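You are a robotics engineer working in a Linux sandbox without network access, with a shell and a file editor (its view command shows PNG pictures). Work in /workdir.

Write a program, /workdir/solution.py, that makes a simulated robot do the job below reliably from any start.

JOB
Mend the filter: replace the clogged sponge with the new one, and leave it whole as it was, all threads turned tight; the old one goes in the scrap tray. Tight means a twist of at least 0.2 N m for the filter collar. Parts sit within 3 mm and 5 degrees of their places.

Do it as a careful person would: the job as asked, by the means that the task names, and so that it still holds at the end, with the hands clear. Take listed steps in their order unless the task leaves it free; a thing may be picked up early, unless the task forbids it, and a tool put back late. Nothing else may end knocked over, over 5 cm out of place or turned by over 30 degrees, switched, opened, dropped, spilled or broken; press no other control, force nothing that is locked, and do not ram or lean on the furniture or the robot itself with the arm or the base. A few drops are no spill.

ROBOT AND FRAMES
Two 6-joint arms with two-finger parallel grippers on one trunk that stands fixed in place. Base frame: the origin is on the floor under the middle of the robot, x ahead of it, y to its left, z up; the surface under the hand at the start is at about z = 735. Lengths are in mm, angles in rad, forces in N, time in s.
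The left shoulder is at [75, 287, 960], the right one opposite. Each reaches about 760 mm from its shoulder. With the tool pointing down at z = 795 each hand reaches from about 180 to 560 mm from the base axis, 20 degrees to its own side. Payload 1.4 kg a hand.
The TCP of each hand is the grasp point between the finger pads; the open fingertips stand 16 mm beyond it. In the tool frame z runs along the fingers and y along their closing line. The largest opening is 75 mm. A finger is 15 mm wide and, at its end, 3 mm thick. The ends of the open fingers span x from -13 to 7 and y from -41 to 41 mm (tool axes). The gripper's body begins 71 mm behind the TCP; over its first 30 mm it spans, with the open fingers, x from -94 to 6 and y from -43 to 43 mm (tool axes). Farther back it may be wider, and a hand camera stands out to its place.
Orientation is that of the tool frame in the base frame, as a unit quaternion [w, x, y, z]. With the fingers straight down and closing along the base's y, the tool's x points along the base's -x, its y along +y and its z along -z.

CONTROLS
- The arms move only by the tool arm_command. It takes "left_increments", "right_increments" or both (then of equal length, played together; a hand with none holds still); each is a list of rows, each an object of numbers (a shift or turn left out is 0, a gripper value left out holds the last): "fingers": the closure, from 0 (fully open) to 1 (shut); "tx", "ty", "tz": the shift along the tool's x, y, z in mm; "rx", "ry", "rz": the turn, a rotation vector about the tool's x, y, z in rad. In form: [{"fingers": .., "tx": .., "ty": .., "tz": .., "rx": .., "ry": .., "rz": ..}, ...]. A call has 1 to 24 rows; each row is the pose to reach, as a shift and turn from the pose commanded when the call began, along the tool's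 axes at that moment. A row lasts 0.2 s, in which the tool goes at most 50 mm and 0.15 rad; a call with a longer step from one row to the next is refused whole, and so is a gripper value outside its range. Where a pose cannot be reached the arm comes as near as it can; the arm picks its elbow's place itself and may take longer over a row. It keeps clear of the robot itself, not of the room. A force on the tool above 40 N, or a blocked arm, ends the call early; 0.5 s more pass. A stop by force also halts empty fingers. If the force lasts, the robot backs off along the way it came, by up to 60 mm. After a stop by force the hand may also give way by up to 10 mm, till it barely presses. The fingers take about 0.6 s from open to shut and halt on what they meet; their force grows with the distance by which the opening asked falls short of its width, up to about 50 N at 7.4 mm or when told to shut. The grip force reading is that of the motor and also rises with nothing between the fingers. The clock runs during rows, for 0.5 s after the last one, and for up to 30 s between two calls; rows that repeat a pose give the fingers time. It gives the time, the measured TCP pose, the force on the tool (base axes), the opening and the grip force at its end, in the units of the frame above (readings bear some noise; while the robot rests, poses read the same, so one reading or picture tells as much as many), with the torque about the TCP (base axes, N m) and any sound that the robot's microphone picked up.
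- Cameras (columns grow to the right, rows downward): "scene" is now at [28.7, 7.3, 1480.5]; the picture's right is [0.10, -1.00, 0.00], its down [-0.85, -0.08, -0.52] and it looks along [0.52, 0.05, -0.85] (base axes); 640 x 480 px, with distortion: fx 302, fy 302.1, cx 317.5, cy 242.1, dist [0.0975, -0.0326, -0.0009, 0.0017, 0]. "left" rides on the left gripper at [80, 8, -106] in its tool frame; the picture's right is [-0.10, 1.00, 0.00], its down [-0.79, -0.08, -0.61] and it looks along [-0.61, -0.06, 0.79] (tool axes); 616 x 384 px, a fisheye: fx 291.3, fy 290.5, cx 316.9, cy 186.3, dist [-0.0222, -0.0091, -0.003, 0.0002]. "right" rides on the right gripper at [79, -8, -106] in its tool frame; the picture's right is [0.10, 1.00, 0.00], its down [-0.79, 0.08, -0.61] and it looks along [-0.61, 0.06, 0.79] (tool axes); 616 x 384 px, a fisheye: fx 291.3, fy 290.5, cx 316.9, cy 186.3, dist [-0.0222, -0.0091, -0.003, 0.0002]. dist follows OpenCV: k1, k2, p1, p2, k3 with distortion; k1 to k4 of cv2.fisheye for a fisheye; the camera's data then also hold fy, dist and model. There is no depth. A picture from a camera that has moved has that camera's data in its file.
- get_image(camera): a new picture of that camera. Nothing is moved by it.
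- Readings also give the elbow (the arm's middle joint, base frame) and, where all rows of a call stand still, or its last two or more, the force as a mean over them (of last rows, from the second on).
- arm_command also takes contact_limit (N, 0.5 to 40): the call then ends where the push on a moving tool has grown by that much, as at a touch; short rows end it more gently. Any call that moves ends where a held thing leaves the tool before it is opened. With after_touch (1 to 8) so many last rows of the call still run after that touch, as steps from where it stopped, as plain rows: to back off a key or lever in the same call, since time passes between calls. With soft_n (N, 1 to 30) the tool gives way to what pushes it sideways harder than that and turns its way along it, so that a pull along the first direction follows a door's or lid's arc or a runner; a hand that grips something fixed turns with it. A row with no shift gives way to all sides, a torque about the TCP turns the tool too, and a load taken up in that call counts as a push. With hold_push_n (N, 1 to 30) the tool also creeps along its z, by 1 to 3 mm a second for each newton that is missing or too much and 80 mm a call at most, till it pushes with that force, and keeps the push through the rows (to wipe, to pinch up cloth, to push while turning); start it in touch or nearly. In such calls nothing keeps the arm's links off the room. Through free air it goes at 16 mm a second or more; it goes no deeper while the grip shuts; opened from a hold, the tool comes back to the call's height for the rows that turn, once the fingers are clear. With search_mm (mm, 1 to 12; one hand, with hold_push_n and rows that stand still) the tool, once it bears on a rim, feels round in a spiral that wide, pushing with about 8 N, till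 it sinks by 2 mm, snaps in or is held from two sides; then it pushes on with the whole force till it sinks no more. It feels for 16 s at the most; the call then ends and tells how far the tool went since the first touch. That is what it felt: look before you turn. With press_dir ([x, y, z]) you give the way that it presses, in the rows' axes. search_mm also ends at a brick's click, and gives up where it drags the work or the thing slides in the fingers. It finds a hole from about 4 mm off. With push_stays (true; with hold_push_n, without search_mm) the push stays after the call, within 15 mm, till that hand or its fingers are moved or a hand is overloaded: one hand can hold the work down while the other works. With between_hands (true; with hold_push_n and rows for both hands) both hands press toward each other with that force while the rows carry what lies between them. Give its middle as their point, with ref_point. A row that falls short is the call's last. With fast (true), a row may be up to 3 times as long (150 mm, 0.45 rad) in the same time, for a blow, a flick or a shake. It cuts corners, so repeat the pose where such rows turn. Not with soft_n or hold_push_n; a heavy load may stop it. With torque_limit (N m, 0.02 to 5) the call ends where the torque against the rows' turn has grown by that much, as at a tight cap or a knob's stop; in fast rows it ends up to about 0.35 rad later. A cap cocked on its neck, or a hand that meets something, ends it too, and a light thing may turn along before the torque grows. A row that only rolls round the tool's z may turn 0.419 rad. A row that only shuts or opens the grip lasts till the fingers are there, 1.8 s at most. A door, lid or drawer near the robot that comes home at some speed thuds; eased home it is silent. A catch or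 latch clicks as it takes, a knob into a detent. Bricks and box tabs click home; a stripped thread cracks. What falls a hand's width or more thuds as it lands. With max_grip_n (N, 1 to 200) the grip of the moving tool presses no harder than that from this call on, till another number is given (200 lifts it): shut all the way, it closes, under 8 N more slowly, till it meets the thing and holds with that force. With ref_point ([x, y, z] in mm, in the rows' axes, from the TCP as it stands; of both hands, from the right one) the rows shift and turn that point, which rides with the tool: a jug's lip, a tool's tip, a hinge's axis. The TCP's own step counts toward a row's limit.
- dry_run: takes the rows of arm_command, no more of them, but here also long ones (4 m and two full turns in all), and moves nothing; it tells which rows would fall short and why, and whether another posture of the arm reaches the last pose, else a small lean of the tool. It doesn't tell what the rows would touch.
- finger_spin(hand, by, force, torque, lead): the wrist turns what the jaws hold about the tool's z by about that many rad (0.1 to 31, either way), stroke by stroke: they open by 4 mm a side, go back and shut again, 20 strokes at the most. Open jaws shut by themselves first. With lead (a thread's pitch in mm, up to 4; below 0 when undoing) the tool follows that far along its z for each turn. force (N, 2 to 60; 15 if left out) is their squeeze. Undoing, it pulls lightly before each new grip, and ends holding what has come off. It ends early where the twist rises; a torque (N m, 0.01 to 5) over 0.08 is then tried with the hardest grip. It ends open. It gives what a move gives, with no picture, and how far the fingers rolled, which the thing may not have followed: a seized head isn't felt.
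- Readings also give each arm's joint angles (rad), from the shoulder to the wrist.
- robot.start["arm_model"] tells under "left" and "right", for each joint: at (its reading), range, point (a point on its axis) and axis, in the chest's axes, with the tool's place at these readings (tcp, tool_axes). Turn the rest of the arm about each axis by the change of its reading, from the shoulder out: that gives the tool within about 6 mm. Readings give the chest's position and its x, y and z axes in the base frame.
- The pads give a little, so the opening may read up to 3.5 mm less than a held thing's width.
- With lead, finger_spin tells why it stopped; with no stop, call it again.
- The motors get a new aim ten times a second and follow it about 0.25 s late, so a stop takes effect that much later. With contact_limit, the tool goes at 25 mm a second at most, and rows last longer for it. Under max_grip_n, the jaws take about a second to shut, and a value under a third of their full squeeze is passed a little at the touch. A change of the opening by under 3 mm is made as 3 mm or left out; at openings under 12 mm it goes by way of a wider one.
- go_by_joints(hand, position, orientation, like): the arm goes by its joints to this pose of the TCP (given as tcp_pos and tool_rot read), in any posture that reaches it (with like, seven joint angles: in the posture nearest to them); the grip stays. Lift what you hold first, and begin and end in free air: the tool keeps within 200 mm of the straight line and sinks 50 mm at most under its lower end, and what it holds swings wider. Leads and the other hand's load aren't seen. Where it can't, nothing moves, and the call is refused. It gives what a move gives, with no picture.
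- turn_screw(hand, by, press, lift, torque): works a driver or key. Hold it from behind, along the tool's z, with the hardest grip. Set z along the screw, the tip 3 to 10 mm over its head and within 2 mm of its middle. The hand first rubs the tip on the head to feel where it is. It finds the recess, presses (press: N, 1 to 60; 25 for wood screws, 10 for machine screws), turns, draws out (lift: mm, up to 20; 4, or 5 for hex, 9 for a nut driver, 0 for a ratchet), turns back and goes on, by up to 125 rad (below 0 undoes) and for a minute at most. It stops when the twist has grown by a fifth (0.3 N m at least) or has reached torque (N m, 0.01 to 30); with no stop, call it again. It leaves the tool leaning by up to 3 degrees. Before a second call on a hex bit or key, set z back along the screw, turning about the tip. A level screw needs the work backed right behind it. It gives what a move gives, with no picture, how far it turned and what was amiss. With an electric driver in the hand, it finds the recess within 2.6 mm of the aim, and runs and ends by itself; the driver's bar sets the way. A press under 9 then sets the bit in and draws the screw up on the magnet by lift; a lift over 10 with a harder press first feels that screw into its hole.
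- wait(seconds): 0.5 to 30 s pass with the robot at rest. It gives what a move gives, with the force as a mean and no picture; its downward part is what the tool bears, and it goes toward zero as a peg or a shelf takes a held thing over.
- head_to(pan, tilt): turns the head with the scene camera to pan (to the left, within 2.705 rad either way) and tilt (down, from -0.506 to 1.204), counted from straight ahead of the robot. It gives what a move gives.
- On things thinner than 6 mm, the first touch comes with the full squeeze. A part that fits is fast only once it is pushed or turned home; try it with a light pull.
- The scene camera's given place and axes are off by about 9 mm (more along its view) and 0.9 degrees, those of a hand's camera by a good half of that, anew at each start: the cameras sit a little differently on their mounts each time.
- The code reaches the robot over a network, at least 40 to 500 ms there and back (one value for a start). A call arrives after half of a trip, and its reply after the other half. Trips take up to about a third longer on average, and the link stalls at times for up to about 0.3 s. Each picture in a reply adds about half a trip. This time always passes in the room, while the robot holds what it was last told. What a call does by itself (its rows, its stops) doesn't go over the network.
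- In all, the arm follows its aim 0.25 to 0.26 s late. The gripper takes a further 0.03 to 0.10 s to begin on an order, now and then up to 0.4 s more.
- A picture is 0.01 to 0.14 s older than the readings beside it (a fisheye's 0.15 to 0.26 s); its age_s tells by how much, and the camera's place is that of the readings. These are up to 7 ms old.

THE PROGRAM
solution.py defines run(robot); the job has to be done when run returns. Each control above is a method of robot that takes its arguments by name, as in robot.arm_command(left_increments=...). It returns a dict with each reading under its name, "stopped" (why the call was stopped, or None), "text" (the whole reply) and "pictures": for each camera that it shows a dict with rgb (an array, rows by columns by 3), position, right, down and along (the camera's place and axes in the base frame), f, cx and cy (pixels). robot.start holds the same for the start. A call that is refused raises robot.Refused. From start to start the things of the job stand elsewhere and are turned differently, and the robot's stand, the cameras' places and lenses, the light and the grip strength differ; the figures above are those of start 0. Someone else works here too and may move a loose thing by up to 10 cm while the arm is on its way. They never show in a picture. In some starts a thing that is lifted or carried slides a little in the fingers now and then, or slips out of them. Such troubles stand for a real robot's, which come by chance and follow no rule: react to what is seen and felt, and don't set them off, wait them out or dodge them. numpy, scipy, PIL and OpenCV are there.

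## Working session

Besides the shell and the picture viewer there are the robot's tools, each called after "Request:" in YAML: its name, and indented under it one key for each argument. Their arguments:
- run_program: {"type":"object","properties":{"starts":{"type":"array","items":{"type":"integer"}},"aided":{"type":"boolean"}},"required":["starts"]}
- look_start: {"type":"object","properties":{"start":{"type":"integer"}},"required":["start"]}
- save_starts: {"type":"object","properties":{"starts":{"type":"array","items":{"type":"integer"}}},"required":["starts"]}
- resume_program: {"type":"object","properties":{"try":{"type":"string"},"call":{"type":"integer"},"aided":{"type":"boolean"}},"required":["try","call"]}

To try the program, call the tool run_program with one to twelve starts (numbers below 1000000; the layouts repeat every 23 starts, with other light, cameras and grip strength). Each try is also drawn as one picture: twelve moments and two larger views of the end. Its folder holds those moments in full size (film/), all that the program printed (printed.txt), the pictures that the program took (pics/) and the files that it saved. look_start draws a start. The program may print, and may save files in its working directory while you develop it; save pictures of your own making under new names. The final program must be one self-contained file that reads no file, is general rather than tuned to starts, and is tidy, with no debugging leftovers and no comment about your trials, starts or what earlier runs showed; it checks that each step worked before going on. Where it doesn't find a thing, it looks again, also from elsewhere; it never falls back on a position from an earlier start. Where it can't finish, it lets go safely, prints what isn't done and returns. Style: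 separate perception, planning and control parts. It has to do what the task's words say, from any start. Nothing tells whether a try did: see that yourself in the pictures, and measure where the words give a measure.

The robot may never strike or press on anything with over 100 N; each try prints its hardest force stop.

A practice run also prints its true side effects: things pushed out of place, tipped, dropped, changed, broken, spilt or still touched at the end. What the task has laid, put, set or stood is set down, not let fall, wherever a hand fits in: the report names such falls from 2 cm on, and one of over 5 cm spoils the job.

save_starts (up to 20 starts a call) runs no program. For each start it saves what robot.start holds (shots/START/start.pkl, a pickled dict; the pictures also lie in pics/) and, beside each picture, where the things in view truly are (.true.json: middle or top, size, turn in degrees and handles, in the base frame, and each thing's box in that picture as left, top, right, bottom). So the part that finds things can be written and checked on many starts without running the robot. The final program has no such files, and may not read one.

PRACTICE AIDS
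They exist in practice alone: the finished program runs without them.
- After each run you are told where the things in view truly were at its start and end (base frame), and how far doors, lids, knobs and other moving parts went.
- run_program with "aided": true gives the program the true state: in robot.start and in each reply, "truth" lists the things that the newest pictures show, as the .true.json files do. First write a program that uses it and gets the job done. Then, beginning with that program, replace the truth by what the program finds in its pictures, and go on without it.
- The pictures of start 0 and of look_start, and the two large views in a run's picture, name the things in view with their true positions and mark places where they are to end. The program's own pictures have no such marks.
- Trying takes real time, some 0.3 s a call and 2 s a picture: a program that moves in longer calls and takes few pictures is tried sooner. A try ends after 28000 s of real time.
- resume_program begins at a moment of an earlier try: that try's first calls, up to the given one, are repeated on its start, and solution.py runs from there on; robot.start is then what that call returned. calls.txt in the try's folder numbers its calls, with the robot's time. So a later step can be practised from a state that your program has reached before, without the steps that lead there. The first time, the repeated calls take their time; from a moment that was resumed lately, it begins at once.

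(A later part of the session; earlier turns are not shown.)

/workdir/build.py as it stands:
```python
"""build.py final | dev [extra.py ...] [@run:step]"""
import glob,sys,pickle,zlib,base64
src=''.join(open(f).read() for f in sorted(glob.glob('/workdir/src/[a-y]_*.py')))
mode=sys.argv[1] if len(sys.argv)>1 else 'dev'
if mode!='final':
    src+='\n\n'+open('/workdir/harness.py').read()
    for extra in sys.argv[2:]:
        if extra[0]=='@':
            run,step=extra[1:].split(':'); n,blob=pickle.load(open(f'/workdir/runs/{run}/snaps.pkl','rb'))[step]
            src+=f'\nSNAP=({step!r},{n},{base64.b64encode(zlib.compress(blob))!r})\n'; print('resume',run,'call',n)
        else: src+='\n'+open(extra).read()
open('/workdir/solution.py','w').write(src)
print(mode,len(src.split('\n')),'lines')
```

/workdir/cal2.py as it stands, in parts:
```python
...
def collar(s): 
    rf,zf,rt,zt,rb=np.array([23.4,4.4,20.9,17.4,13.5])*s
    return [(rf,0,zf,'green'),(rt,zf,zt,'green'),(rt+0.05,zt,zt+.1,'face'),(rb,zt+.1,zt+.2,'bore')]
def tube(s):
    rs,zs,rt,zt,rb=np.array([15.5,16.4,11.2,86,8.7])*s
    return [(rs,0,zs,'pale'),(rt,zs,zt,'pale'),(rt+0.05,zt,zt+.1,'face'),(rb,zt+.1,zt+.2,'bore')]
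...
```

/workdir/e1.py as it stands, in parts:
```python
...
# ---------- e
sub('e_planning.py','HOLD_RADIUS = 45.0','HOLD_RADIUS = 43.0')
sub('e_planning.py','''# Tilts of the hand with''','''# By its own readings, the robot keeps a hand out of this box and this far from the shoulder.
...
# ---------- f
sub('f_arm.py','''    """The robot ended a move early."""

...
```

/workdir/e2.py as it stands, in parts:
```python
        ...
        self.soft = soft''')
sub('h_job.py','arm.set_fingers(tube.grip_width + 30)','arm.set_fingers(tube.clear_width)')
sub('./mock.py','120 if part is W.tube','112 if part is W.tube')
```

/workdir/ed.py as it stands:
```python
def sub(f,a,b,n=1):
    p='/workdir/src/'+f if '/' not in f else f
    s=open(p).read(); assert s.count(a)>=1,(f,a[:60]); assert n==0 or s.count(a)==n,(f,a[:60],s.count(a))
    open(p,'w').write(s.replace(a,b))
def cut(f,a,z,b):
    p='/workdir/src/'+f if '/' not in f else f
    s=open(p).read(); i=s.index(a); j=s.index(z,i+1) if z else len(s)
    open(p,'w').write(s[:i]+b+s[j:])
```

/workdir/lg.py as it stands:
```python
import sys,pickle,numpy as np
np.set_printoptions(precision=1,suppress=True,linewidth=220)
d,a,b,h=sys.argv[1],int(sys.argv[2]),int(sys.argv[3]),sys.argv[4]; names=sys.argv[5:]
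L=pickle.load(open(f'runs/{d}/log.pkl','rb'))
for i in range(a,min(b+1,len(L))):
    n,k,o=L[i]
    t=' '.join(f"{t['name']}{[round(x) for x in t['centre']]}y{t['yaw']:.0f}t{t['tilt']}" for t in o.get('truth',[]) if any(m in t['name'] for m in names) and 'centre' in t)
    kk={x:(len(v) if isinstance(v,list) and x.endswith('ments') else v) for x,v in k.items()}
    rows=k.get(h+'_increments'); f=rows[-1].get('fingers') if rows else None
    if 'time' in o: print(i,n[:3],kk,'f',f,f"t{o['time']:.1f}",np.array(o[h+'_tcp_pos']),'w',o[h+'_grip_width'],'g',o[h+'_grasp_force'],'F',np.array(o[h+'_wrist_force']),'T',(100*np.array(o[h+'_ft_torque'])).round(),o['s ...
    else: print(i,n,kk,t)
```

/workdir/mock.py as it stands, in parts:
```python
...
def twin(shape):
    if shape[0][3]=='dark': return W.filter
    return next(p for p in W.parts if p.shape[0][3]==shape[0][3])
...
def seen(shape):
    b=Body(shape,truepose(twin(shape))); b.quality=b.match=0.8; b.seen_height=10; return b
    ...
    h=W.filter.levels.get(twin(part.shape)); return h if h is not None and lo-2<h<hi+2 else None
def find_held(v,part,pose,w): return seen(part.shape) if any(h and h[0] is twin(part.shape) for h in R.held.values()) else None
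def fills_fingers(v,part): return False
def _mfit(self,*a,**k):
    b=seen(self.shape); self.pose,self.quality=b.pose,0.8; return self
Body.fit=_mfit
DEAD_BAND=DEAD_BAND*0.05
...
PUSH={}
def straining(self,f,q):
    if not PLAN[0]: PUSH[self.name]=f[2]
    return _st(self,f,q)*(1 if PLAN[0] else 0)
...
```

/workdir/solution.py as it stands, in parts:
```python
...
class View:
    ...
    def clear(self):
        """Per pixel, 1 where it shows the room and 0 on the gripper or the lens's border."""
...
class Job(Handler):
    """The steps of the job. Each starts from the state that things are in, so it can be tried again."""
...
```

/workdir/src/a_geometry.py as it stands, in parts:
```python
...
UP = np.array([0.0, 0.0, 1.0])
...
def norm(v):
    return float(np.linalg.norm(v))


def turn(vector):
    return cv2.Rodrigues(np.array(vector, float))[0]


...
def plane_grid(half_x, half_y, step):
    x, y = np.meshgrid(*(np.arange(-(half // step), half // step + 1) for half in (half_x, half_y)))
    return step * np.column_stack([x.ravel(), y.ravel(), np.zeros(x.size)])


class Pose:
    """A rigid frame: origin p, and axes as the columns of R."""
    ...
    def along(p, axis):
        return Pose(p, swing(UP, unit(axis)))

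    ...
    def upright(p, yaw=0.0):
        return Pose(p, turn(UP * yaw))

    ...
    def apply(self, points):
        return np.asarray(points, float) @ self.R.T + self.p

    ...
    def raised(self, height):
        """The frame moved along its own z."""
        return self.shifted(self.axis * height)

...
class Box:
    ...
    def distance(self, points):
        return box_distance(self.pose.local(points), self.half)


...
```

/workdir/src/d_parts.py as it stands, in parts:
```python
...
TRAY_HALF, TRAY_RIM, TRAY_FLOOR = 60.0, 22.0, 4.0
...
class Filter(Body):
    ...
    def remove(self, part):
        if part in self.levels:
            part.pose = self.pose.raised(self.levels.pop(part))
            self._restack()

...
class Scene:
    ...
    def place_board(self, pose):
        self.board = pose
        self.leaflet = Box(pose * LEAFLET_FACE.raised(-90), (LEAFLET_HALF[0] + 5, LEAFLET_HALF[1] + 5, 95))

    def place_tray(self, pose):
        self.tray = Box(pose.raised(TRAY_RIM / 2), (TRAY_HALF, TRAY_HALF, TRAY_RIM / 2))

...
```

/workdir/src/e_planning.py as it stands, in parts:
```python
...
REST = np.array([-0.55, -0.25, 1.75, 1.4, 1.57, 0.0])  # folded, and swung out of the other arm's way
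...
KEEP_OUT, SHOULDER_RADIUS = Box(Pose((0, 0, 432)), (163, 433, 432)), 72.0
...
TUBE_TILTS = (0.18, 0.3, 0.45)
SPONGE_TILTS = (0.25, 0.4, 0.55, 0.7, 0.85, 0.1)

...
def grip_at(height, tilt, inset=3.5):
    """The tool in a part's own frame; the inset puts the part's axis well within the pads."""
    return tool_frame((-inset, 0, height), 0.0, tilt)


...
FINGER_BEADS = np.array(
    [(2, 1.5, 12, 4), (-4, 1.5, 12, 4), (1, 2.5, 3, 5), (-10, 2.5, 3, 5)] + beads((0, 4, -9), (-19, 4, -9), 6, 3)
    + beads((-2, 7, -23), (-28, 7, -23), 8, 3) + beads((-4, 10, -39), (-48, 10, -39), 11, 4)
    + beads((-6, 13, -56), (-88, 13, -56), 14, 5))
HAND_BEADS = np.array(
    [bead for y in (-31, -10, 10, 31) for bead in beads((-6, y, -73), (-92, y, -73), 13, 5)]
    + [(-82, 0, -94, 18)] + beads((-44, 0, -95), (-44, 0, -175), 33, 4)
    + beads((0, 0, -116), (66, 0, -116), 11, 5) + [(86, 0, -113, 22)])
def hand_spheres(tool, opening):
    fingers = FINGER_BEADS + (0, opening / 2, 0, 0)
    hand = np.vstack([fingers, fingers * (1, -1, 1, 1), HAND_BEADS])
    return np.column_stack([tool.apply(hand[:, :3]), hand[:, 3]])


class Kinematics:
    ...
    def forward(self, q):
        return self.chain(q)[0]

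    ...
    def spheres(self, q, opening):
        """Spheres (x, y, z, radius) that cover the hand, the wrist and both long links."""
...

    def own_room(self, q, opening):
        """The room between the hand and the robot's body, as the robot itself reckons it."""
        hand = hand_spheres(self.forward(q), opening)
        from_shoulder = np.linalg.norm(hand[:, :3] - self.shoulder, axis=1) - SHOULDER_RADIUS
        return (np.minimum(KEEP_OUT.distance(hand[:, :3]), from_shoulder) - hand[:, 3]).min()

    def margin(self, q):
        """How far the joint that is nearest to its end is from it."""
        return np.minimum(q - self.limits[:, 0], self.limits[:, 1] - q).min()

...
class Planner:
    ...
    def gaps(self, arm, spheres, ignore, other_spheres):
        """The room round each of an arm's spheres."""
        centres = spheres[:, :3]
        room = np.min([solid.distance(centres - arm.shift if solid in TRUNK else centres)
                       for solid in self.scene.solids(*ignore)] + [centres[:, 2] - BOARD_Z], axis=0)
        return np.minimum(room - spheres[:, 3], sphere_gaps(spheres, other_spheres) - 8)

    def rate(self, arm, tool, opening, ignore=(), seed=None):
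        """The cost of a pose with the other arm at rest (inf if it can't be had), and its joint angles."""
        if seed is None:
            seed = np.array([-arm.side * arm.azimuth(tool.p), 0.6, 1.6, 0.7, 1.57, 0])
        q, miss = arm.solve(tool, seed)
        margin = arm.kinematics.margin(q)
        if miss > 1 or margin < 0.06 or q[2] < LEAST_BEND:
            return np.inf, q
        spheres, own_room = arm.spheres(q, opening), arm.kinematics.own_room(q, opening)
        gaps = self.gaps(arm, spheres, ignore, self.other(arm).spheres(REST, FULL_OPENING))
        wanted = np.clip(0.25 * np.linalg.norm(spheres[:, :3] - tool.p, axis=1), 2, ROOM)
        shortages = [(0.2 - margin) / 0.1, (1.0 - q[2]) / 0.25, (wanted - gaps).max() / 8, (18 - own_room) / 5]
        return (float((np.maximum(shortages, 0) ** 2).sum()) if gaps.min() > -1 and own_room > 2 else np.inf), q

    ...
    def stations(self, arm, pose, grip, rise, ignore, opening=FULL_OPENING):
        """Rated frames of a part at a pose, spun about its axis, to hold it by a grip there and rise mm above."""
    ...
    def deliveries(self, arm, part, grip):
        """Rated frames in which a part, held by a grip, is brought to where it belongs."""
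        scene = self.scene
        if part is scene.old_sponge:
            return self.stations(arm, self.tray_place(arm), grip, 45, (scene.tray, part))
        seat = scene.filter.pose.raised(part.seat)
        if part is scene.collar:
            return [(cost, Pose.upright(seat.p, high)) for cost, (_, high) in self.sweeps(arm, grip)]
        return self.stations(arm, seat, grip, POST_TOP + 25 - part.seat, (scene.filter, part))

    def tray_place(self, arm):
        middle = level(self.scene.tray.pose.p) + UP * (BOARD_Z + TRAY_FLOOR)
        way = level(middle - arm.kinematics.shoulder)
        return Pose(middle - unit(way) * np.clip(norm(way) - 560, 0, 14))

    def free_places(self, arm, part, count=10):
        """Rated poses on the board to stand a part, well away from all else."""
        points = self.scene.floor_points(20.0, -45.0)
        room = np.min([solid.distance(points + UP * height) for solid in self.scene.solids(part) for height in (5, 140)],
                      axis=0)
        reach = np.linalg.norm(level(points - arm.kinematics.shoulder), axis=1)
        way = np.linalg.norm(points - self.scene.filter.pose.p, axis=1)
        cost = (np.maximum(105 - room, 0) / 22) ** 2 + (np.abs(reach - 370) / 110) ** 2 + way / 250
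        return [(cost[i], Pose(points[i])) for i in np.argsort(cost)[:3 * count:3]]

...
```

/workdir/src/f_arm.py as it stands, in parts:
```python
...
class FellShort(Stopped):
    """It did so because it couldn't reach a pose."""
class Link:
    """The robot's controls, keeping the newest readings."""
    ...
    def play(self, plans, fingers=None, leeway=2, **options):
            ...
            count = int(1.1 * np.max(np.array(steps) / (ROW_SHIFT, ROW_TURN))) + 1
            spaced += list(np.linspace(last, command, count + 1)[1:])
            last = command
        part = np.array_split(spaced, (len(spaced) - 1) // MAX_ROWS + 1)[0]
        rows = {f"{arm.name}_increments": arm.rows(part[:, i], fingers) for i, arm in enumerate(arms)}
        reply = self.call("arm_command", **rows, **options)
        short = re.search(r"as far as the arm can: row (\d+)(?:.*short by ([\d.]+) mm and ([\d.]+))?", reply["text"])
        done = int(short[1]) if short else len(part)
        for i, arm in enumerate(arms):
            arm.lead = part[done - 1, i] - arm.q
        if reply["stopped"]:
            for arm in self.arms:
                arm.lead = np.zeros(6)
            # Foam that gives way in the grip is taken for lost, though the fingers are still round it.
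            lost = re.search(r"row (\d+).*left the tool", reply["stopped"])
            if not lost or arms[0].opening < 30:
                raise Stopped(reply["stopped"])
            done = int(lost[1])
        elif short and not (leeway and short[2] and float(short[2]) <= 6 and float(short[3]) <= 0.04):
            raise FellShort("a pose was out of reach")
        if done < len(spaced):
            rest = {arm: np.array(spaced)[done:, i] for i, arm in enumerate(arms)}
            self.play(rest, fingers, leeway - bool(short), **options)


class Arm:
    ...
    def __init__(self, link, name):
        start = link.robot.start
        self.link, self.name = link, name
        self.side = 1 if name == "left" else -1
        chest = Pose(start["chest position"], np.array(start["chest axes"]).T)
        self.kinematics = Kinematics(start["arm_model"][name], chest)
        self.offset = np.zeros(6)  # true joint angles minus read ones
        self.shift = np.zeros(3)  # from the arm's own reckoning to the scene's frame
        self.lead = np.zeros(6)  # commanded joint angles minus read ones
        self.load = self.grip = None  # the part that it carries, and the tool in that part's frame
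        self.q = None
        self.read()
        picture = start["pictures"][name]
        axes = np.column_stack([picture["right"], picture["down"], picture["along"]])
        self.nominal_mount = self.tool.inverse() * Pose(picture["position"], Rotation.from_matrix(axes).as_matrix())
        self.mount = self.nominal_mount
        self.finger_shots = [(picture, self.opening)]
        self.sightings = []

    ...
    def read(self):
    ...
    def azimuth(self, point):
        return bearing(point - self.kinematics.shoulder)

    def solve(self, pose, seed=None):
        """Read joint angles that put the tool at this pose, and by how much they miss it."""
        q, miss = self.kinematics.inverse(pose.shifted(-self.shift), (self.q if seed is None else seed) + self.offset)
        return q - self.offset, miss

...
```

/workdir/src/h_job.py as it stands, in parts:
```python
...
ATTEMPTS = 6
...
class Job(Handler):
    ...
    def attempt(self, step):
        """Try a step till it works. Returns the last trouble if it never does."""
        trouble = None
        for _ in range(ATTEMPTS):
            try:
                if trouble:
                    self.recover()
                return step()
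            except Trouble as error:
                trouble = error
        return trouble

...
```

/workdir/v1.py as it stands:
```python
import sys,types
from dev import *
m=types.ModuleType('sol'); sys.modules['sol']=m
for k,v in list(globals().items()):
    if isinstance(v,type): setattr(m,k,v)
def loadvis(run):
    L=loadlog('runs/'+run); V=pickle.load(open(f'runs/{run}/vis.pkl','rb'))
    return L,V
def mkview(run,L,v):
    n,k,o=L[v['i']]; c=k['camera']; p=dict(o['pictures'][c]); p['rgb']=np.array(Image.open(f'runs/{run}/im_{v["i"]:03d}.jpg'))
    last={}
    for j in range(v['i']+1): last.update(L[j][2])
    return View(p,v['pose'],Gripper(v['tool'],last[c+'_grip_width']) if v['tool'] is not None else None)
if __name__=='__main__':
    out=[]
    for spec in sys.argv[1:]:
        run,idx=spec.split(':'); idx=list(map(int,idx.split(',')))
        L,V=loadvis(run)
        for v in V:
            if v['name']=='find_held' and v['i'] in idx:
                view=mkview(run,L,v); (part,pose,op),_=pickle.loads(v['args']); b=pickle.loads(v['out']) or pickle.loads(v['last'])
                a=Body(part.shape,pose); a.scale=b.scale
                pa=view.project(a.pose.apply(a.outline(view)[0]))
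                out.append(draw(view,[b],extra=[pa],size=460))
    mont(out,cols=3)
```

```bash
cd /workdir && cat > tmp/t6.py <<'EOF'
import glob,pickle,json,sys
for f in sorted(glob.glob('/workdir/src/[a-y]_*.py')): exec(compile(open(f).read(),f,'exec'))
np.set_printoptions(precision=1,suppress=True,linewidth=200)
for s in range(23):
    T={}
    for c in ['scene','left','right']:
        for t in json.load(open(f'/workdir/shots/{s}/pics/000_{c}.true.json'))['things']: T[t['name']]=t
    print(s,'tray',T['airlift scrap']['top'][:2],round(T['airlift scrap']['yaw']),'foot',T['filter foot']['centre'][:2],'new',T.get('new sponge',{}).get('centre'))
EOF
./py tmp/t6.py; grep -E "set_down|TROUBLE|END|tray" runs/019_start6/dbg.txt runs/016_start6/dbg.txt | cut -c1-200 | head -20
```

```text
0 tray [553.0, 227.0] -90 foot [433.0, 51.0] new [517.0, -157.0, 769.0]
1 tray [473.0, 212.0] -89 foot [496.0, 22.0] new [406.0, -121.0, 769.0]
2 tray [470.0, 136.0] -92 foot [335.0, -82.0] new [443.0, -258.0, 769.0]
3 tray [468.0, 185.0] -91 foot [346.0, -112.0] new [510.0, -202.0, 769.0]
4 tray [443.0, 80.0] -86 foot [437.0, -121.0] new [378.0, -276.0, 769.0]
5 tray [453.0, -172.0] -135 foot [237.0, -197.0] new None
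6 tray [210.0, 369.0] -44 foot [244.0, 166.0] new [481.0, 189.0, 769.0]
7 tray [457.0, 215.0] -90 foot [375.0, 20.0] new [450.0, -153.0, 769.0]
8 tray [397.0, 299.0] -88 foot [418.0, 88.0] new [300.0, 64.0, 769.0]
9 tray [409.0, 152.0] -89 foot [421.0, 16.0] new [462.0, -159.0, 769.0]
10 tray [497.0, 79.0] -89 foot [393.0, -117.0] new [567.0, -303.0, 769.0]
11 tray [680.0, 76.0] -134 foot [462.0, 46.0] new [414.0, -244.0, 769.0]
12 tray [500.0, 149.0] -90 foot [382.0, -12.0] new [538.0, -122.0, 769.0]
13 tray [511.0, 90.0] -92 foot [422.0, -53.0] new [476.0, -288.0, 769.0]
14 tray [417.0, 67.0] -89 foot [432.0, -100.0] new [380.0, -304.0, 769.0]
15 tray [467.0, 254.0] -90 foot [352.0, 97.0] new [417.0, -84.0, 769.0]
16 tray [465.0, 153.0] -93 foot [401.0, -38.0] new [384.0, -220.0, 769.0]
17 tray [468.0, 96.0] -90 foot [332.0, -52.0] new [456.0, -115.0, 769.0]
18 tray [558.0, 224.0] -89 foot [472.0, 70.0] new [608.0, -26.0, 769.0]
19 tray [446.0, 182.0] -87 foot [445.0, -1.0] new [507.0, -145.0, 769.0]
20 tray [504.0, 223.0] -90 foot [406.0, 11.0] new [516.0, -111.0, 769.0]
21 tray [445.0, 199.0] -88 foot [343.0, -90.0] new [490.0, -159.0, 769.0]
22 tray [497.0, 130.0] -91 foot [404.0, -49.0] new [439.0, -266.0, 769.0]
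runs/019_start6/dbg.txt:[5 9s]  tray [210.1 376.9 744. ]/[0. 0.] 0.51 tray[210,369,755]y-44t0
runs/019_start6/dbg.txt:[35 76s]   set_down(left, [335.4  35.9 744. ]/[0. 0.])
runs/019_start6/dbg.txt:[42 90s]   = set_down  l [341.6  33.9 867.1] F[ 1.   0.2 -1.2] T[-6 -1 -1] w50.0 g0.1 foot[244,166,805]y-63t0 new[481,189,769]y70t0 collar[244,166,842]y-63t0 tube[342,42,786]y-
runs/019_start6/dbg.txt:[119 257s]   set_down(left, [374.8 136.1 744. ]/[0. 0.])
runs/019_start6/dbg.txt:[126 272s]   = set_down  l [375.6 129.6 794.3] F[-0.4  0.5 -2.4] T[ 0 -8  3] w72.4 g0.1 foot[231,149,805]y-38t0 new[481,189,769]y70t0 collar[377,134,752]y-38t0 tube[342,42,786]
runs/019_start6/dbg.txt:[127 272s]  inspect_tray(left)
runs/019_start6/dbg.txt:[129 278s]   tray [212.6 386.9 744. ]/[0. 0.] 0.50 tray[210,369,755]y-44t0
runs/019_start6/dbg.txt:[141 306s]   TROUBLE in take : stopped in row 14 (left hand): the held thing left the tool; the commanded pose is now the measured one
runs/019_start6/dbg.txt:[144 309s]  inspect_tray(left)
runs/019_start6/dbg.txt:[147 317s]   tray [212.6 389.4 744. ]/[0. 0.] 0.56 tray[210,369,755]y-44t0
runs/019_start6/dbg.txt:[147 317s]  set_down(left, [212.6 389.4 748. ]/[0. 0.], 45.00)
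runs/019_start6/dbg.txt:[150 324s]   TROUBLE in set_down : the clogged sponge slipped out of the fingers
runs/019_start6/dbg.txt:[156 334s]  inspect_tray(left)
runs/019_start6/dbg.txt:[159 342s]   tray [212.6 391.9 744. ]/[0. 0.] 0.58 tray[210,369,755]y-44t0
runs/019_start6/dbg.txt:[170 368s]   TROUBLE in take : stopped in row 15 (left hand): the held thing left the tool; the commanded pose is now the measured one
runs/019_start6/dbg.txt:[173 370s]  inspect_tray(left)
runs/019_start6/dbg.txt:[176 379s]   tray [210.1 394.4 744. ]/[0. 0.] 0.54 tray[210,369,755]y-44t0
runs/019_start6/dbg.txt:[176 379s]  set_down(left, [210.1 394.4 748. ]/[0. 0.], 45.00)
runs/019_start6/dbg.txt:[179 386s]   TROUBLE in set_down : the clogged sponge slipped out of the fingers
runs/019_start6/dbg.txt:[185 396s]  inspect_tray(left)
```

```bash
cd /workdir && cat > tmp/t7.py <<'EOF'
import glob,pickle,json,sys
for f in sorted(glob.glob('/workdir/src/[a-y]_*.py')): exec(compile(open(f).read(),f,'exec'))
np.set_printoptions(precision=1,suppress=True,linewidth=200)
s=6
class Rb: start=pickle.load(open(f'/workdir/shots/{s}/start.pkl','rb'))
job=Job(Link(Rb)); W=job.scene; T={}
for c in ['scene','left','right']:
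    for t in json.load(open(f'/workdir/shots/{s}/pics/000_{c}.true.json'))['things']: T[t['name']]=t
t=T['airlift scrap']; R=turn(UP*np.radians(t['yaw']+90))
W.place_board(Pose(np.r_[t['top'][:2],744]-R@(-50,180,0),R)); W.place_tray(W.board*Pose((-50,180,0)))
W.filter.pose=Pose(np.r_[T['filter foot']['centre'][:2],744]); W.filter.remove(W.tube); W.filter.remove(W.collar); W.tube.pose=W.collar.pose=None
arm=job.arms[0]; P=job.planner; print(arm.kinematics.shoulder)
for off in (0,16):
  for tilt in (0.1,0.25,0.4,0.55,-0.2):
    out=[]
    for yaw in np.arange(-3.0,3.1,0.4):
        tool=Pose.upright((210+off*.85,369+off*.52,748),yaw)*grip_at(36,tilt)
        q,miss=arm.solve(tool,np.array([-arm.side * arm.azimuth(tool.p), 0.6, 1.6, 0.7, 1.57, 0]))
        if miss>1 or arm.kinematics.margin(q)<0.06: continue
        g=P.gaps(arm,arm.spheres(q,75),(W.tray,),job.arms[1].spheres(REST,75))
        h=hand_spheres(tool,75); k=KEEP_OUT.distance(h[:,:3])-h[:,3]; sh=np.linalg.norm(h[:,:3]-arm.kinematics.shoulder,axis=1)-72-h[:,3]
        out.append('%.1f: g%.0f k%.0f(%d) s%.0f m%.2f'%(yaw,g.min(),k.min(),k.argmin(),sh.min(),arm.kinematics.margin(q)))
    print(off,tilt,' | '.join(out))
print(len(FINGER_BEADS),len(HAND_BEADS))
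EOF
./py tmp/t7.py; ./py lg.py 019_start6 147 150 left 2>&1 | cut -c1-200
```

```text
[ 60.1 300.  919.2]
0 0.1 -1.4: g3 k-17(33) s46 m0.29 | -1.0: g9 k-11(33) s53 m0.31 | -0.6: g2 k2(68) s52 m0.33 | -0.2: g-35 k2(68) s13 m0.35 | 0.2: g-53 k2(68) s-16 m0.36 | 0.6: g-38 k2(68) s-19 m0.36 | 1.0: g-9 k-11(14) s8 m0.35 | 1.4: g3 k-17(14) s46 m0.34 | 1.8: g-5 k-29(17) s54 m0.32 | 2.2: g-22 k-32(17) s48 m0.29
0 0.25 -1.4: g1 k-19(33) s41 m0.21 | -1.0: g4 k-16(33) s53 m0.30 | -0.6: g1 k-14(68) s55 m0.27 | -0.2: g-32 k-14(68) s16 m0.24 | 0.2: g-67 k-14(68) s-18 m0.23 | 0.6: g-50 k-14(68) s-21 m0.23 | 1.0: g-17 k-16(14) s9 m0.24 | 1.4: g1 k-19(14) s51 m0.26 | 1.8: g-7 k-23(17) s52 m0.29 | 2.2: g-22 k-24(16) s43 m0.27
0 0.4 -1.0: g-0 k-20(33) s50 m0.30 | -0.6: g1 k-14(68) s51 m0.21 | -0.2: g-30 k-31(68) s23 m0.14 | 0.2: g-79 k-31(68) s-12 m0.10 | 0.6: g-60 k-31(68) s-15 m0.10 | 1.0: g-23 k-31(68) s17 m0.13 | 1.4: g-0 k-20(14) s50 m0.20 | 1.8: g-5 k-20(16) s51 m0.29 | 2.2: g-21 k-18(16) s38 m0.11
0 0.55 -1.0: g-4 k-24(33) s47 m0.28 | -0.6: g0 k-18(33) s43 m0.18 | 1.4: g-1 k-21(14) s40 m0.16 | 1.8: g-6 k-18(16) s48 m0.30
0 -0.2 -1.8: g-18 k-38(37) s29 m0.15 | -1.4: g6 k-14(33) s53 m0.28 | -1.0: g17 k-2(33) s58 m0.40 | -0.6: g-8 k15(19) s49 m0.51 | -0.2: g-19 k26(68) s25 m0.58 | 0.2: g-19 k26(68) s9 m0.62 | 0.6: g-9 k15(0) s7 m0.63 | 1.0: g10 k-2(14) s22 m0.59 | 1.4: g6 k-14(14) s45 m0.52 | 1.8: g-4 k-28(16) s60 m0.42 | 2.2: g-19 k-48(17) s53 m0.30 | 2.6: g-42 k-57(18) s33 m0.17
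16 0.1 -1.4: g16 k-4(33) s58 m0.35 | -1.0: g22 k2(33) s66 m0.37 | -0.6: g10 k2(68) s66 m0.39 | -0.2: g-27 k2(68) s27 m0.41 | 0.2: g-40 k2(68) s-2 m0.42 | 0.6: g-24 k2(68) s-5 m0.42 | 1.0: g4 k2(14) s20 m0.41 | 1.4: g16 k-4(14) s57 m0.40 | 1.8: g9 k-16(17) s67 m0.38 | 2.2: g-8 k-29(18) s62 m0.35
16 0.25 -1.4: g15 k-5(33) s53 m0.20 | -1.0: g18 k-2(33) s66 m0.35 | -0.6: g14 k-10(68) s68 m0.32 | -0.2: g-24 k-14(68) s28 m0.30 | 0.2: g-54 k-14(68) s-6 m0.29 | 0.6: g-36 k-14(68) s-10 m0.29 | 1.0: g-3 k-14(68) s19 m0.30 | 1.4: g15 k-5(14) s62 m0.32 | 1.8: g9 k-15(18) s66 m0.35 | 2.2: g-13 k-23(17) s57 m0.28
16 0.4 -1.0: g13 k-7(33) s64 m0.36 | -0.6: g14 k-6(68) s65 m0.27 | -0.2: g-22 k-31(68) s33 m0.20 | 0.2: g-66 k-31(68) s-2 m0.15 | 0.6: g-46 k-31(68) s-6 m0.15 | 1.0: g-10 k-30(68) s25 m0.18 | 1.4: g13 k-7(14) s65 m0.25 | 1.8: g9 k-11(17) s65 m0.34 | 2.2: g-7 k-16(17) s52 m0.13
16 0.55 -1.0: g9 k-11(33) s61 m0.30 | -0.6: g13 k-9(65) s59 m0.24 | -0.2: g-20 k-51(68) s39 m0.10 | 1.0: g-15 k-35(68) s34 m0.08 | 1.4: g12 k-8(14) s54 m0.21 | 1.8: g8 k-7(17) s62 m0.35
16 -0.2 -1.8: g-4 k-24(37) s43 m0.19 | -1.4: g19 k-1(33) s65 m0.33 | -1.0: g23 k11(33) s71 m0.46 | -0.6: g7 k26(68) s64 m0.57 | -0.2: g-5 k26(68) s41 m0.65 | 0.2: g-5 k26(68) s25 m0.69 | 0.6: g3 k26(68) s23 m0.69 | 1.0: g1 k11(14) s36 m0.66 | 1.4: g11 k-1(14) s59 m0.58 | 1.8: g10 k-15(16) s73 m0.48 | 2.2: g-9 k-38(17) s66 m0.35 | 2.6: g-34 k-57(18) s49 m0.22
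19 31
147 get_image {'camera': 'left'} 
148 arm {'left_increments': 13} f None t320.3 [226.3 362.  914.8] w 47.5 g 0.1 F [-3.4 -2.6 -1.9] T [ 2. 12.  4.]  
149 arm {'left_increments': 13} f None t323.7 [210.7 382.8 823.9] w 47.5 g 0.0 F [ 0.5 -1.6 -0.1] T [0. 9. 6.]  
150 get_image {'camera': 'left'} 
```

```bash
cd /workdir && ls -t *.py | head -20; ls runs/022_start5 runs/023_start5; cat runs/022_start5/printed.txt | head -80 | cut -c1-200; cat runs/023_start5/printed.txt | head -80 | cut -c1-200
```

```text
mock.py
e2.py
e1.py
t_level.py
v2.py
t_loose.py
an14.py
solution.py
x_probe.py
an15.py
an13.py
an12.py
t_held.py
cal2.py
cal_held.py
held_data.py
v1.py
an11.py
x1.py
harness.py
runs/022_start5:
calls.txt
dbg.txt
film
film.png
log.pkl
pics
printed.txt
probe.pkl
snaps.pkl
solution.py
vis.pkl

runs/023_start5:
calls.txt
dbg.txt
film
film.png
log.pkl
pics
printed.txt
probe.pkl
snaps.pkl
solution.py
vis.pkl
right hand would fall short: row 8 (row 8: the arm would meet the robot's body; short by 50.0 mm and 0.0 rad; no clear posture reaches the last pose from here)
right hand would fall short: row 8 (row 8: the arm would meet the robot's body; short by 47.0 mm and 0.0 rad; no clear posture reaches the last pose from here)
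every row is in reach
right hand would fall short: row 8 (row 8: the arm would meet the robot's body; short by 39.0 mm and 0.0 rad; no clear posture reaches the last pose from here; it does with the tool turned by [-0.297,
every row is in reach
```

```bash
cd /workdir && cat x_probe.py an13.py an14.py an15.py; for f in an13 an14 an15; do echo "== $f"; ./py $f.py 2>&1 | tail -40 | cut -c1-200; done
```

```text
def _probe(self):
    self.fold(); out=[]
    arm=self.arms[1]
    goal=self.planner.rate(arm,tool_frame((330,-500,930),-0.8,0.25),75.0)[1]
    arm.follow(np.linspace(arm.q,goal,20)[1:],75.0)
    K=arm.kinematics; arm.relax()
    rng=np.random.default_rng(2); n=0
    while n<400:
        tgt=np.array([rng.uniform(60,160),rng.uniform(-470,-100) if n%3==0 else rng.uniform(-440,-370),rng.uniform(770,900)])
        yaw=rng.uniform(-np.pi,np.pi); tilt=rng.uniform(-0.6,0.8); d=unit(heading(rng.uniform(-1.7,0.2)))
        qs=[]; q=None; ok=True
        for s in np.arange(200,-60,-5):
            T=tool_frame(tgt+d*s,yaw,tilt)
            q,miss=K.inverse(T,goal if q is None else q)
            m=np.minimum(q-K.limits[:,0],K.limits[:,1]-q).min()
            S=K.spheres(q,75.0)[:-4]; g=(TRUNK[0].distance(S[:,:3])-S[:,3]).min()
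            if miss>1 or m<0.03: break
            qs.append((s,g,q))
            if g<-25: break
        if not qs or qs[0][1]<45 or qs[-1][1]>5: continue
        a=max(i for i,x in enumerate(qs) if x[1]>=45); fine=[x[2] for x in qs[a:a+19]]
        path=list(np.linspace(arm.q,qs[0][2],6)[1:])+fine
        try: r=self.link.robot.dry_run(right_increments=arm.rows(path,None))
        except Exception as e: print('ref',e); n+=1; continue
        out.append((fine,r['text'])); n+=1
    pickle.dump((out,K),open('probe.pkl','wb'))
Job.run=_probe
from v1 import *
import re,collections
out,K=pickle.load(open('runs/022_start5/probe.pkl','rb')); rows=[]; free=[]
print(collections.Counter(re.sub(r'[-\d.]+','N',t)[:110] for a,b,t in out).most_common(12))
for a,b,t in out:
    A,B=K.forward(a),K.forward(b); m=re.search(r"fall short: row 8 \(row 8: the arm would meet the robot's body; short by ([\d.]+) mm",t)
    if m: q=K.inverse(B.toward(A,float(m.group(1))/A.gap(B)[0]),a)[0]
    elif t.startswith('every'): q=b
    else: continue
    S=K.spheres(q,75.0)[:-4]; g=TRUNK[0].distance(S[:,:3])-S[:,3]; j=g.argmin()
    (rows if m else free).append([g[j],j,*S[j]])
R=np.array(rows); print(len(R),np.percentile(R[:,0],[0,10,50,90,100])); np.set_printoptions(precision=0)
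print(R[np.argsort(-R[:,0])][:30]); print('free',len(free)); print(np.array(free)[:25])
for lo,hi,n in ((0,38,'finger'),(38,58,'body'),(58,63,'wrist'),(63,69,'camera'),(69,90,'links')):
    m=(R[:,1]>=lo)&(R[:,1]<hi); print(n,m.sum(),m.any() and np.percentile(R[m,0],[0,25,50,75,100]))
pickle.dump((R,np.array(free)),open('tmp/pr.pkl','wb'))
from v1 import *
import re,collections
from scipy.optimize import minimize
out,K=pickle.load(open('runs/023_start5/probe.pkl','rb')); stops=[]; free=[]
for fine,t in out:
    m=re.search(r"\(row (\d+): the arm would meet the robot's body; short by ([\d.]+) mm",t)
    if m and int(m.group(1))>6: k=int(m.group(1))-6; stops.append((fine[k]+fine[k-1])/2)
    elif t.startswith('every'): free.append(fine[-1])
print(len(stops),len(free))
SS=np.array([K.spheres(q,75.0)[:-4] for q in stops]); SF=np.array([K.spheres(q,75.0)[:-4] for q in free])
def gaps(S,box): return (box.distance(S[...,:3].reshape(-1,3)).reshape(S.shape[:2])-S[...,3])
g=gaps(SS,TRUNK[0]); print('stop gap',np.percentile(g.min(1),[0,5,25,50,75,95,100])); print('free',np.percentile(gaps(SF,TRUNK[0]).min(1),[0,25,50,100]))
j=g.argmin(1)
for lo,hi,n in ((0,38,'finger'),(38,58,'body'),(58,63,'wrist'),(63,69,'camera'),(69,90,'links')):
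    m=(j>=lo)&(j<hi); print(n,m.sum(),m.any() and np.percentile(g.min(1)[m],[0,25,50,75,100]))
def box(x): return Box(Pose((x[0]-100,x[1]+400,(x[2]+x[3])/2)),(100,400,abs(x[2]-x[3])/2))
G=np.digitize(np.arange(SS.shape[1]),[38,58,63,69])
def loss(x):
    m=x[4:][G]; a=(gaps(SS,box(x))-m).min(1); b=(gaps(SF,box(x))-m).min(1)
    return np.abs(a).sum()+np.maximum(-b,0).sum()
for z in (905,800):
    r=minimize(loss,[143,-402,921,z,0,0,0,0,0],method='Powell'); x=r.x; print(x,r.fun/len(SS),np.percentile((gaps(SS,box(x))-x[4:][G]).min(1),[0,5,25,50,75,95,100]))
im=np.full((500,1400,3),255,np.uint8)
for S,c in ((SS,(255,0,0)),(SF,(0,160,0))):
    for s,gg in zip(S,gaps(S,TRUNK[0])):
        p=s[gg.argmin()]; p=p[:3]
        cv2.circle(im,(int((p[1]+500)*2),int(500-p[0]*2)),3,c,-1); cv2.circle(im,(int(900+p[0]*2),int((1020-p[2])*1.8)),3,c,-1)
cv2.rectangle(im,(200,220),(880,500),(0,0,0)); cv2.rectangle(im,(900,int(101*1.8)),(1180,500),(0,0,0))
Image.fromarray(im).save('tmp/m.png')
def rob(x):
    m=np.r_[0,x[4:8]][G]; a=(gaps(SS,box(x))-m).min(1)-x[8]; b=(gaps(SF,box(x))-m).min(1)-x[8]
    return np.log1p((a/4)**2).sum()+np.log1p((np.maximum(-b,0)/4)**2).sum()
for x0 in ([150,-420,860,600,0,0,0,0,10],[140,-400,880,600,0,0,0,0,25],[140,-400,860,600,0,0,0,0,30]):
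    r=minimize(rob,x0,method='Nelder-Mead',options=dict(maxiter=1500,initial_simplex=np.vstack([x0,x0+8*np.eye(9)]))); x=r.x
    a=(gaps(SS,box(x))-np.r_[0,x[4:8]][G]); print(x,r.fun/len(SS),np.percentile(a.min(1)-x[8],[0,5,25,50,75,95,100]),np.percentile((gaps(SF,box(x))-np.r_[0,x[4:8]][G]).min(1)-x[8],[0,5,25]))
for i in np.argsort(-a.min(1))[:14]: print(round(a[i].min()-x[8]),a[i].argmin(),SS[i,a[i].argmin()].round(),g[i].min().round(),g[i].argmin(),SS[i,g[i].argmin()].round(),stops[i])
from dev import *
import re
def rowsof(run,i,h):
    L=loadlog('runs/'+run); st=L[0][2]; K=Kinematics(st['arm_model'][h],Pose(st['chest position'],np.array(st['chest axes']).T))
    j=max(x for x in range(i) if 'time' in L[x][2]); o=L[j][2]
    T=toolpose(o,h); q=K.inverse(T,np.array(o[h+'_joint angles'])[K.used])[0]
    print(run,i,L[i][1].keys(),o[h+'_grip_width'],L[i][2][h+'_grip_width'])
    for n,r in enumerate(L[i][1][h+'_increments']):
        P=T*Pose([r['tx'],r['ty'],r['tz']],turn([r['rx'],r['ry'],r['rz']])); q=K.inverse(P,q)[0]
        S=K.spheres(q,L[i][2][h+'_grip_width']); g=TRUNK[0].distance(S[:-4,:3])-S[:-4,3]; j=g.argmin()
        own=sphere_gaps(S[:69],np.vstack([S[-4:],[*K.shoulder,45],[*(K.shoulder-UP*30),45]])).min()
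        print(n+1,P.p.round(),q,round(g[j],1),j,'own',round(own))
    print(toolpose(L[i][2],h).p)
rowsof('021_start51',165,'right'); rowsof('021_start51',173,'right'); rowsof('021_start48',15,'left')
== an13
 [  25.   70.  121. -426.  982.   40.]
 [  25.   68.  187. -356.  939.   22.]
 [  25.   70.   68. -467.  902.   40.]
 [  25.   68.  148. -449.  859.   22.]
 [  24.   70.  120. -417.  983.   40.]
 [  24.   15.  158. -437.  887.   14.]
 [  24.   14.  113. -440.  883.   14.]
 [  24.   33.  148. -439.  920.   14.]
 [  24.   14.  111. -440.  915.   14.]]
free 74
[[ -21.   25.  128. -387.  902.    6.]
 [ -15.   29.  109. -395.  917.   11.]
 [ -16.    9.   92. -387.  913.    8.]
 [ -18.   28.  124. -392.  902.    8.]
 [ -17.   68.  148. -303.  905.   22.]
 [ -15.   68.  150. -401.  900.   22.]
 [ -18.   70.  120. -414.  939.   40.]
 [ -22.   68.  143. -345.  879.   22.]
 [ -19.   18.  138. -115.  905.   14.]
 [ -16.   20.  114. -384.  909.    4.]
 [ -17.   68.   88. -407.  919.   22.]
 [ -18.   68.  116. -406.  921.   22.]
 [ -16.    6.  111. -392.  906.    6.]
 [ -15.    0.  132. -382.  877.    4.]
 [ -19.   16.  131. -397.  904.   14.]
 [ -18.   23.   88. -390.  909.    6.]
 [ -16.   10.  129. -395.  916.   11.]
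 [ -16.   68.  141. -364.  927.   22.]
 [ -18.   23.  105. -389.  909.    6.]
 [ -15.   21.  133. -386.  900.    5.]
 [ -19.   68.  127. -405.  915.   22.]
 [ -24.    0.  123. -365.  867.    4.]
 [ -21.   68.  144. -389.  918.   22.]
 [ -15.   19.  120. -389.  910.    4.]
 [ -21.   26.   92. -389.  907.    8.]]
finger 117 [-17.  -4.   7.  17.  38.]
body 0 False
wrist 0 False
camera 36 [-18.  -2.   6.  15.  49.]
links 31 [-18.  -1.   8.  22.  31.]
== an14
280 120
stop gap [-26.1  -20.09   0.13  11.37  20.26  32.2   36.54]
free [-29.67 -25.47 -16.02  24.67]
finger 168 [-26.1    0.1   12.17  21.4   35.55]
body 3 [12.43 17.53 22.64 24.51 26.38]
wrist 0 False
camera 50 [-25.51   0.73   9.03  19.59  36.54]
links 59 [-19.6   -3.21   8.78  17.28  29.42]
[ 243.56 -550.36  895.94  894.72  -10.58  -29.96  -27.18  -19.78  -36.04] 3.660430421293309 [-6.19 -4.71 -2.22  0.72  4.24  8.42 19.14]
[ 152.62 -422.87  854.85  648.91    9.75    0.      0.     -3.93    2.29] 3.8832898464065115 [-16.95  -4.45  -1.83   0.04   2.    12.52  73.7 ]
[ 153.86 -423.98  855.19  627.62    1.06   15.05  -13.43  -23.34    8.47] 0.5490308428302395 [-16.9   -4.41  -1.8    0.11   1.95  12.99  74.09] [-13.51  -0.52   4.88]
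[ 153.86 -423.98  855.19  629.52   -2.66   24.38  -13.43   -0.77    8.47] 0.5490308428303802 [-16.9   -4.41  -1.8    0.11   1.95  12.99  74.09] [-13.51  -0.52   4.62]
[ 153.86 -423.98  855.19  634.07    1.43   18.79  -13.43   -9.71    8.47] 0.5490308428302182 [-16.9   -4.41  -1.8    0.11   1.95  12.99  74.09] [-13.51  -0.52   4.88]
74 7 [ 236. -199.  893.    8.] 4.0 68 [ 136. -269.  947.   22.] [ 0.31 -0.37  2.56  0.59  1.59  0.06]
58 0 [  98. -490.  879.    4.] 35.0 68 [  57. -377.  978.   22.] [-1.58 -0.36  2.46  0.78  1.57 -0.02]
55 19 [  58. -486.  883.    4.] 27.0 68 [ 114. -370.  970.   22.] [-1.34 -0.44  2.5   0.74  1.7   0.35]
38 0 [ 190. -446.  883.    4.] 37.0 68 [  97. -367.  980.   22.] [-1.05 -0.38  2.46  0.78  1.57 -0.02]
36 23 [ 184. -456.  881.    6.] -26.0 68 [ 139. -327.  917.   22.] [-0.61 -0.59  2.73  0.41  1.75  0.27]
21 19 [ 144. -405.  888.    4.] -9.0 23 [ 139. -399.  908.    6.] [-0.51 -0.71  2.6   0.91  1.85  0.66]
19 0 [ 146. -444.  880.    4.] 26.0 10 [ 151. -436.  931.   11.] [-1.25 -0.38  2.47  0.85  1.53 -0.19]
19 0 [ 126. -411.  887.    4.] -17.0 6 [ 129. -391.  908.    6.] [-0.59 -0.5   2.52  1.12  1.57 -1.9 ]
19 0 [ 171. -161.  881.    4.] 10.0 10 [ 161. -160.  932.   11.] [ 0.68 -0.37  2.46  0.83  1.54 -0.15]
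17 19 [  87. -387.  885.    4.] -21.0 23 [  84. -386.  906.    6.] [-1.27 -0.49  2.52  1.08  1.61  0.81]
16 19 [  40. -452.  825.    4.] 9.0 68 [  90. -377.  952.   22.] [-1.51 -0.06  2.49  0.73  1.57  0.19]
14 19 [  95. -383.  882.    4.] -25.0 21 [  94. -382.  891.    5.] [-1.02 -0.6   2.56  1.06  1.7   0.85]
14 1 [  94. -393.  881.    4.] -17.0 0 [  89. -389.  883.    4.] [-1.22 -0.21  2.42  1.12  1.67 -0.47]
13 19 [ 163. -343.  879.    4.] 16.0 19 [ 163. -343.  879.    4.] [-0.18 -0.14  2.38  1.11  1.53  0.17]
== an15
3 [ 145. -493.  937.] [-1.14 -0.18  2.14  1.11  1.4  -0.82] 51.8 0 own 87
4 [ 145. -492.  923.] [-1.14 -0.17  2.19  1.07  1.38 -0.93] 46.3 4 own 97
5 [ 145. -490.  910.] [-1.14 -0.16  2.23  1.03  1.36 -1.03] 39.7 7 own 100
6 [ 146. -487.  897.] [-1.14 -0.15  2.28  0.99  1.33 -1.14] 33.7 10 own 101
7 [ 147. -483.  884.] [-1.14 -0.15  2.33  0.96  1.31 -1.25] 27.4 11 own 100
8 [ 147. -479.  871.] [-1.14 -0.14  2.38  0.92  1.29 -1.35] 20.1 15 own 94
9 [ 149. -474.  859.] [-1.14 -0.13  2.43  0.88  1.27 -1.46] 11.5 15 own 89
10 [ 150. -468.  848.] [-1.14 -0.13  2.47  0.85  1.24 -1.56] 3.5 16 own 85
11 [ 151. -462.  837.] [-1.14 -0.12  2.52  0.81  1.22 -1.67] -5.7 16 own 79
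12 [ 153. -454.  826.] [-1.14 -0.11  2.57  0.77  1.2  -1.77] -14.0 16 own 71
13 [ 153. -454.  826.] [-1.14 -0.11  2.57  0.77  1.2  -1.77] -14.0 16 own 71
14 [ 153. -454.  826.] [-1.14 -0.11  2.57  0.77  1.2  -1.77] -14.0 16 own 71
15 [ 154. -458.  831.] [-1.13 -0.13  2.55  0.79  1.21 -1.76] -12.1 16 own 75
[ 149.4 -480.5  863.9]
021_start51 173 dict_keys(['right_increments']) 74.8 74.8
1 [ 192. -406.  967.] [-0.66 -0.39  2.16  1.33  1.84  1.3 ] 33.4 19 own 59
2 [ 192. -406.  987.] [-0.66 -0.38  2.08  1.41  1.84  1.31] 52.8 19 own 61
3 [ 191. -406. 1007.] [-0.67 -0.37  2.    1.48  1.83  1.31] 72.1 19 own 65
4 [ 204. -426.  981.] [-0.77 -0.27  2.04  1.36  1.76  1.22] 52.1 19 own 77
5 [ 201. -429.  963.] [-0.83 -0.22  2.08  1.31  1.72  1.18] 36.5 19 own 76
6 [ 196. -430.  945.] [-0.88 -0.18  2.12  1.27  1.68  1.13] 21.9 19 own 75
7 [ 193. -440.  919.] [-0.98 -0.08  2.16  1.19  1.6   1.05] 19.0 21 own 83
8 [ 186. -447.  893.] [-1.09  0.02  2.2   1.1   1.52  0.96] 21.3 19 own 92
9 [ 178. -451.  869.] [-1.2   0.12  2.24  1.02  1.44  0.88] 22.0 19 own 97
10 [ 169. -453.  845.] [-1.3   0.22  2.28  0.93  1.37  0.79] 21.1 19 own 88
11 [ 159. -450.  824.] [-1.41  0.32  2.32  0.85  1.29  0.7 ] 17.0 19 own 80
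12 [ 159. -450.  824.] [-1.41  0.32  2.32  0.85  1.29  0.7 ] 17.0 19 own 80
13 [ 159. -450.  824.] [-1.41  0.32  2.32  0.85  1.29  0.7 ] 17.0 19 own 80
14 [ 160. -455.  828.] [-1.4   0.3   2.31  0.86  1.3   0.71] 21.7 19 own 82
[ 176.9 -451.2  877.7]
021_start48 15 dict_keys(['left_increments']) 0.0 0.0
1 [274. -89. 806.] [1.28 0.75 1.61 0.5  2.24 0.3 ] -5.6 68 own 220
2 [274. -89. 806.] [1.28 0.75 1.61 0.5  2.24 0.3 ] -5.6 68 own 220
3 [275. -88. 798.] [1.27 0.78 1.59 0.52 2.22 0.32] -5.0 68 own 219
4 [275. -87. 791.] [1.26 0.8  1.56 0.55 2.2  0.34] -4.4 68 own 218
5 [276. -85. 784.] [1.25 0.83 1.54 0.57 2.18 0.35] -3.9 68 own 217
6 [276. -85. 784.] [1.25 0.83 1.54 0.57 2.18 0.35] -3.9 68 own 217
7 [276. -85. 784.] [1.25 0.83 1.54 0.57 2.18 0.35] -3.9 68 own 217
8 [275. -86. 788.] [1.26 0.81 1.55 0.55 2.2  0.34] -4.3 68 own 218
[278.2 -91.3 816.6]
```

```bash
cd /workdir && cat > e3.py <<'EOF'
from ed import *
sub('e_planning.py','SPONGE_TILTS = (0.25, 0.4, 0.55, 0.7, 0.85, 0.1)','SPONGE_TILTS = (0.25, 0.4, 0.1, 0.55, -0.05, 0.7, -0.2, 0.85)')
sub('e_planning.py','''        hand = hand_spheres(self.forward(q), opening)
        from_shoulder = np.linalg.norm(hand[:, :3] - self.shoulder, axis=1) - SHOULDER_RADIUS
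        return (np.minimum(KEEP_OUT.distance(hand[:, :3]), from_shoulder) - hand[:, 3]).min()
''','''        hand = hand_spheres(self.forward(q), opening)
        from_box = KEEP_OUT.distance(hand[:, :3])
        from_box[-1] += 10  # the camera may come nearer
        from_shoulder = np.linalg.norm(hand[:, :3] - self.shoulder, axis=1) - SHOULDER_RADIUS
        return (np.minimum(from_box, from_shoulder) - hand[:, 3]).min()
''')
sub('e_planning.py','arm.kinematics.own_room(q, opening)','arm.own_room(q, opening)',2)
sub('e_planning.py','''            return self.stations(arm, self.tray_place(arm), grip, 45, (scene.tray, part))
''','''            floor = scene.tray.pose.raised(TRAY_FLOOR - TRAY_RIM / 2)
            return [(cost + norm(aside) / 6, frame) for aside in plane_grid(14, 14, 14.0)
                    for cost, frame in self.stations(arm, Pose(floor.apply(aside)), grip, 45, (scene.tray, part))]
''')
cut('e_planning.py','    def tray_place(','    def free_places(','')
sub('f_arm.py','''            raise FellShort("a pose was out of reach")
''','''            for i, arm in enumerate(arms):
                arm.refused.append(part[done - 1, i])
            raise FellShort("a pose was out of reach")
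''')
sub('f_arm.py','''        self.q = None
''','''        self.refused = []  # joint angles that the robot wouldn't go to
        self.q = None
''')
sub('f_arm.py','''    def straining(self''','''    def own_room(self, q, opening):
        """How far these joint angles are from being refused, in mm."""
        return min([self.kinematics.own_room(q, opening)] + [45 * np.abs(q - other).max() for other in self.refused])

    def straining(self''')
sub('h_job.py','''        trouble = None
        for _ in range(ATTEMPTS):
''','''        trouble = None
        for arm in self.arms:
            arm.refused.clear()
        for _ in range(ATTEMPTS):
''')
sub('./mock.py','''def find_held(v,part,pose,w): return seen(part.shape) if any(h and h[0] is twin(part.shape) for h in R.held.values()) else None''',
'''def find_held(v,part,pose,w):
    if not any(h and h[0] is twin(part.shape) for h in R.held.values()): return None
    b=seen(part.shape)
    if np.dot(b.pose.axis,pose.axis)<0: b.pose=Pose.along(b.pose.apply(UP*b.height),-b.pose.axis)
    return b''')
EOF
./py e3.py; (./py mock.py 6 & ./py mock.py 11 ; wait) 2>&1 | tail -20;  (./py mock.py 5 drop:lift drop:new & ./py mock.py 5; wait) 2>&1 | tail; grep -E "transfer|rearrangement|set_down\(" tmp/mock6.txt | cut -c1-200
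```

```text
6 sim 555s cpu 36s calls 292 troubles 0 worst (0, 'filter', 'right', 25) own (12, 143) q3 1.24 {'new sponge': 40.0, 'collar': 90.0, 'lift tube': 108.0} tray [ 14.2 -14.1]
11 sim 562s cpu 43s calls 293 troubles 0 worst (0, 'filter', 'right', 17) own (65, 34) q3 0.78 {'new sponge': 40.0, 'collar': 90.0, 'lift tube': 108.0} tray [-13.8 -14. ]
5 sim 587s cpu 41s calls 313 troubles 2 worst (0, 'filter', 'left', 26) own (9, 156) q3 1.07 {'new sponge': 40.0, 'collar': 90.0, 'lift tube': 108.0} tray [ 0.3 -0. ]
5 sim 705s cpu 86s calls 377 troubles 2 worst (0, 'filter', 'left', 26) own (5, 155) q3 1.07 {'new sponge': 40.0, 'collar': 90.0, 'lift tube': 108.0} tray [ 0.3 -0. ]
[31 58s]   set_down(left, [279.9   9.5 744. ]/[0. 0.])
[114 229s]   set_down(left, [405.9  82.5 744. ]/[0. 0.])
[124 249s]  = transfer(clogged sponge, (0.25, 0.40, 0.10, 0.55, -0.05, 0.70, -0.20, 0.85)) (left, [-3.5  0.  36. ]/[-11.4  -0. ])
[126 254s]  = transfer(clogged sponge, (0.25, 0.40, 0.10, 0.55, -0.05, 0.70, -0.20, 0.85)) (left, [-3.5  0.  36. ]/[-11.4  -0. ])
[134 267s]  set_down(left, [229.8 369.3 748. ]/[0. 0.], 45.00)
[144 285s]  = transfer(new sponge, (0.25, 0.40, 0.10, 0.55, -0.05, 0.70, -0.20, 0.85)) (left, [-3.5  0.  36. ]/[14.2  0. ])
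[146 289s]  = transfer(new sponge, (0.25, 0.40, 0.10, 0.55, -0.05, 0.70, -0.20, 0.85)) (left, [-3.5  0.  36. ]/[14.2  0. ])
[166 321s]  = transfer(collar, (0.25, 0.12, 0.36)) (left, [-3.5  0.  19. ]/[6.9 0. ])
[168 324s]  = transfer(collar, (0.25, 0.12, 0.36)) (left, [-3.5  0.  19. ]/[6.9 0. ])
[265 515s]  = transfer(lift tube, (0.18, 0.30, 0.45)) (left, [-3.5  0.  72. ]/[10.3  0. ])
[267 521s]  = transfer(lift tube, (0.18, 0.30, 0.45)) (left, [-3.5  0.  72. ]/[10.3  0. ])
```

```bash
cd /workdir && ./py build.py dev && cp -r src old/src_run024
```

```text
dev 2460 lines
```

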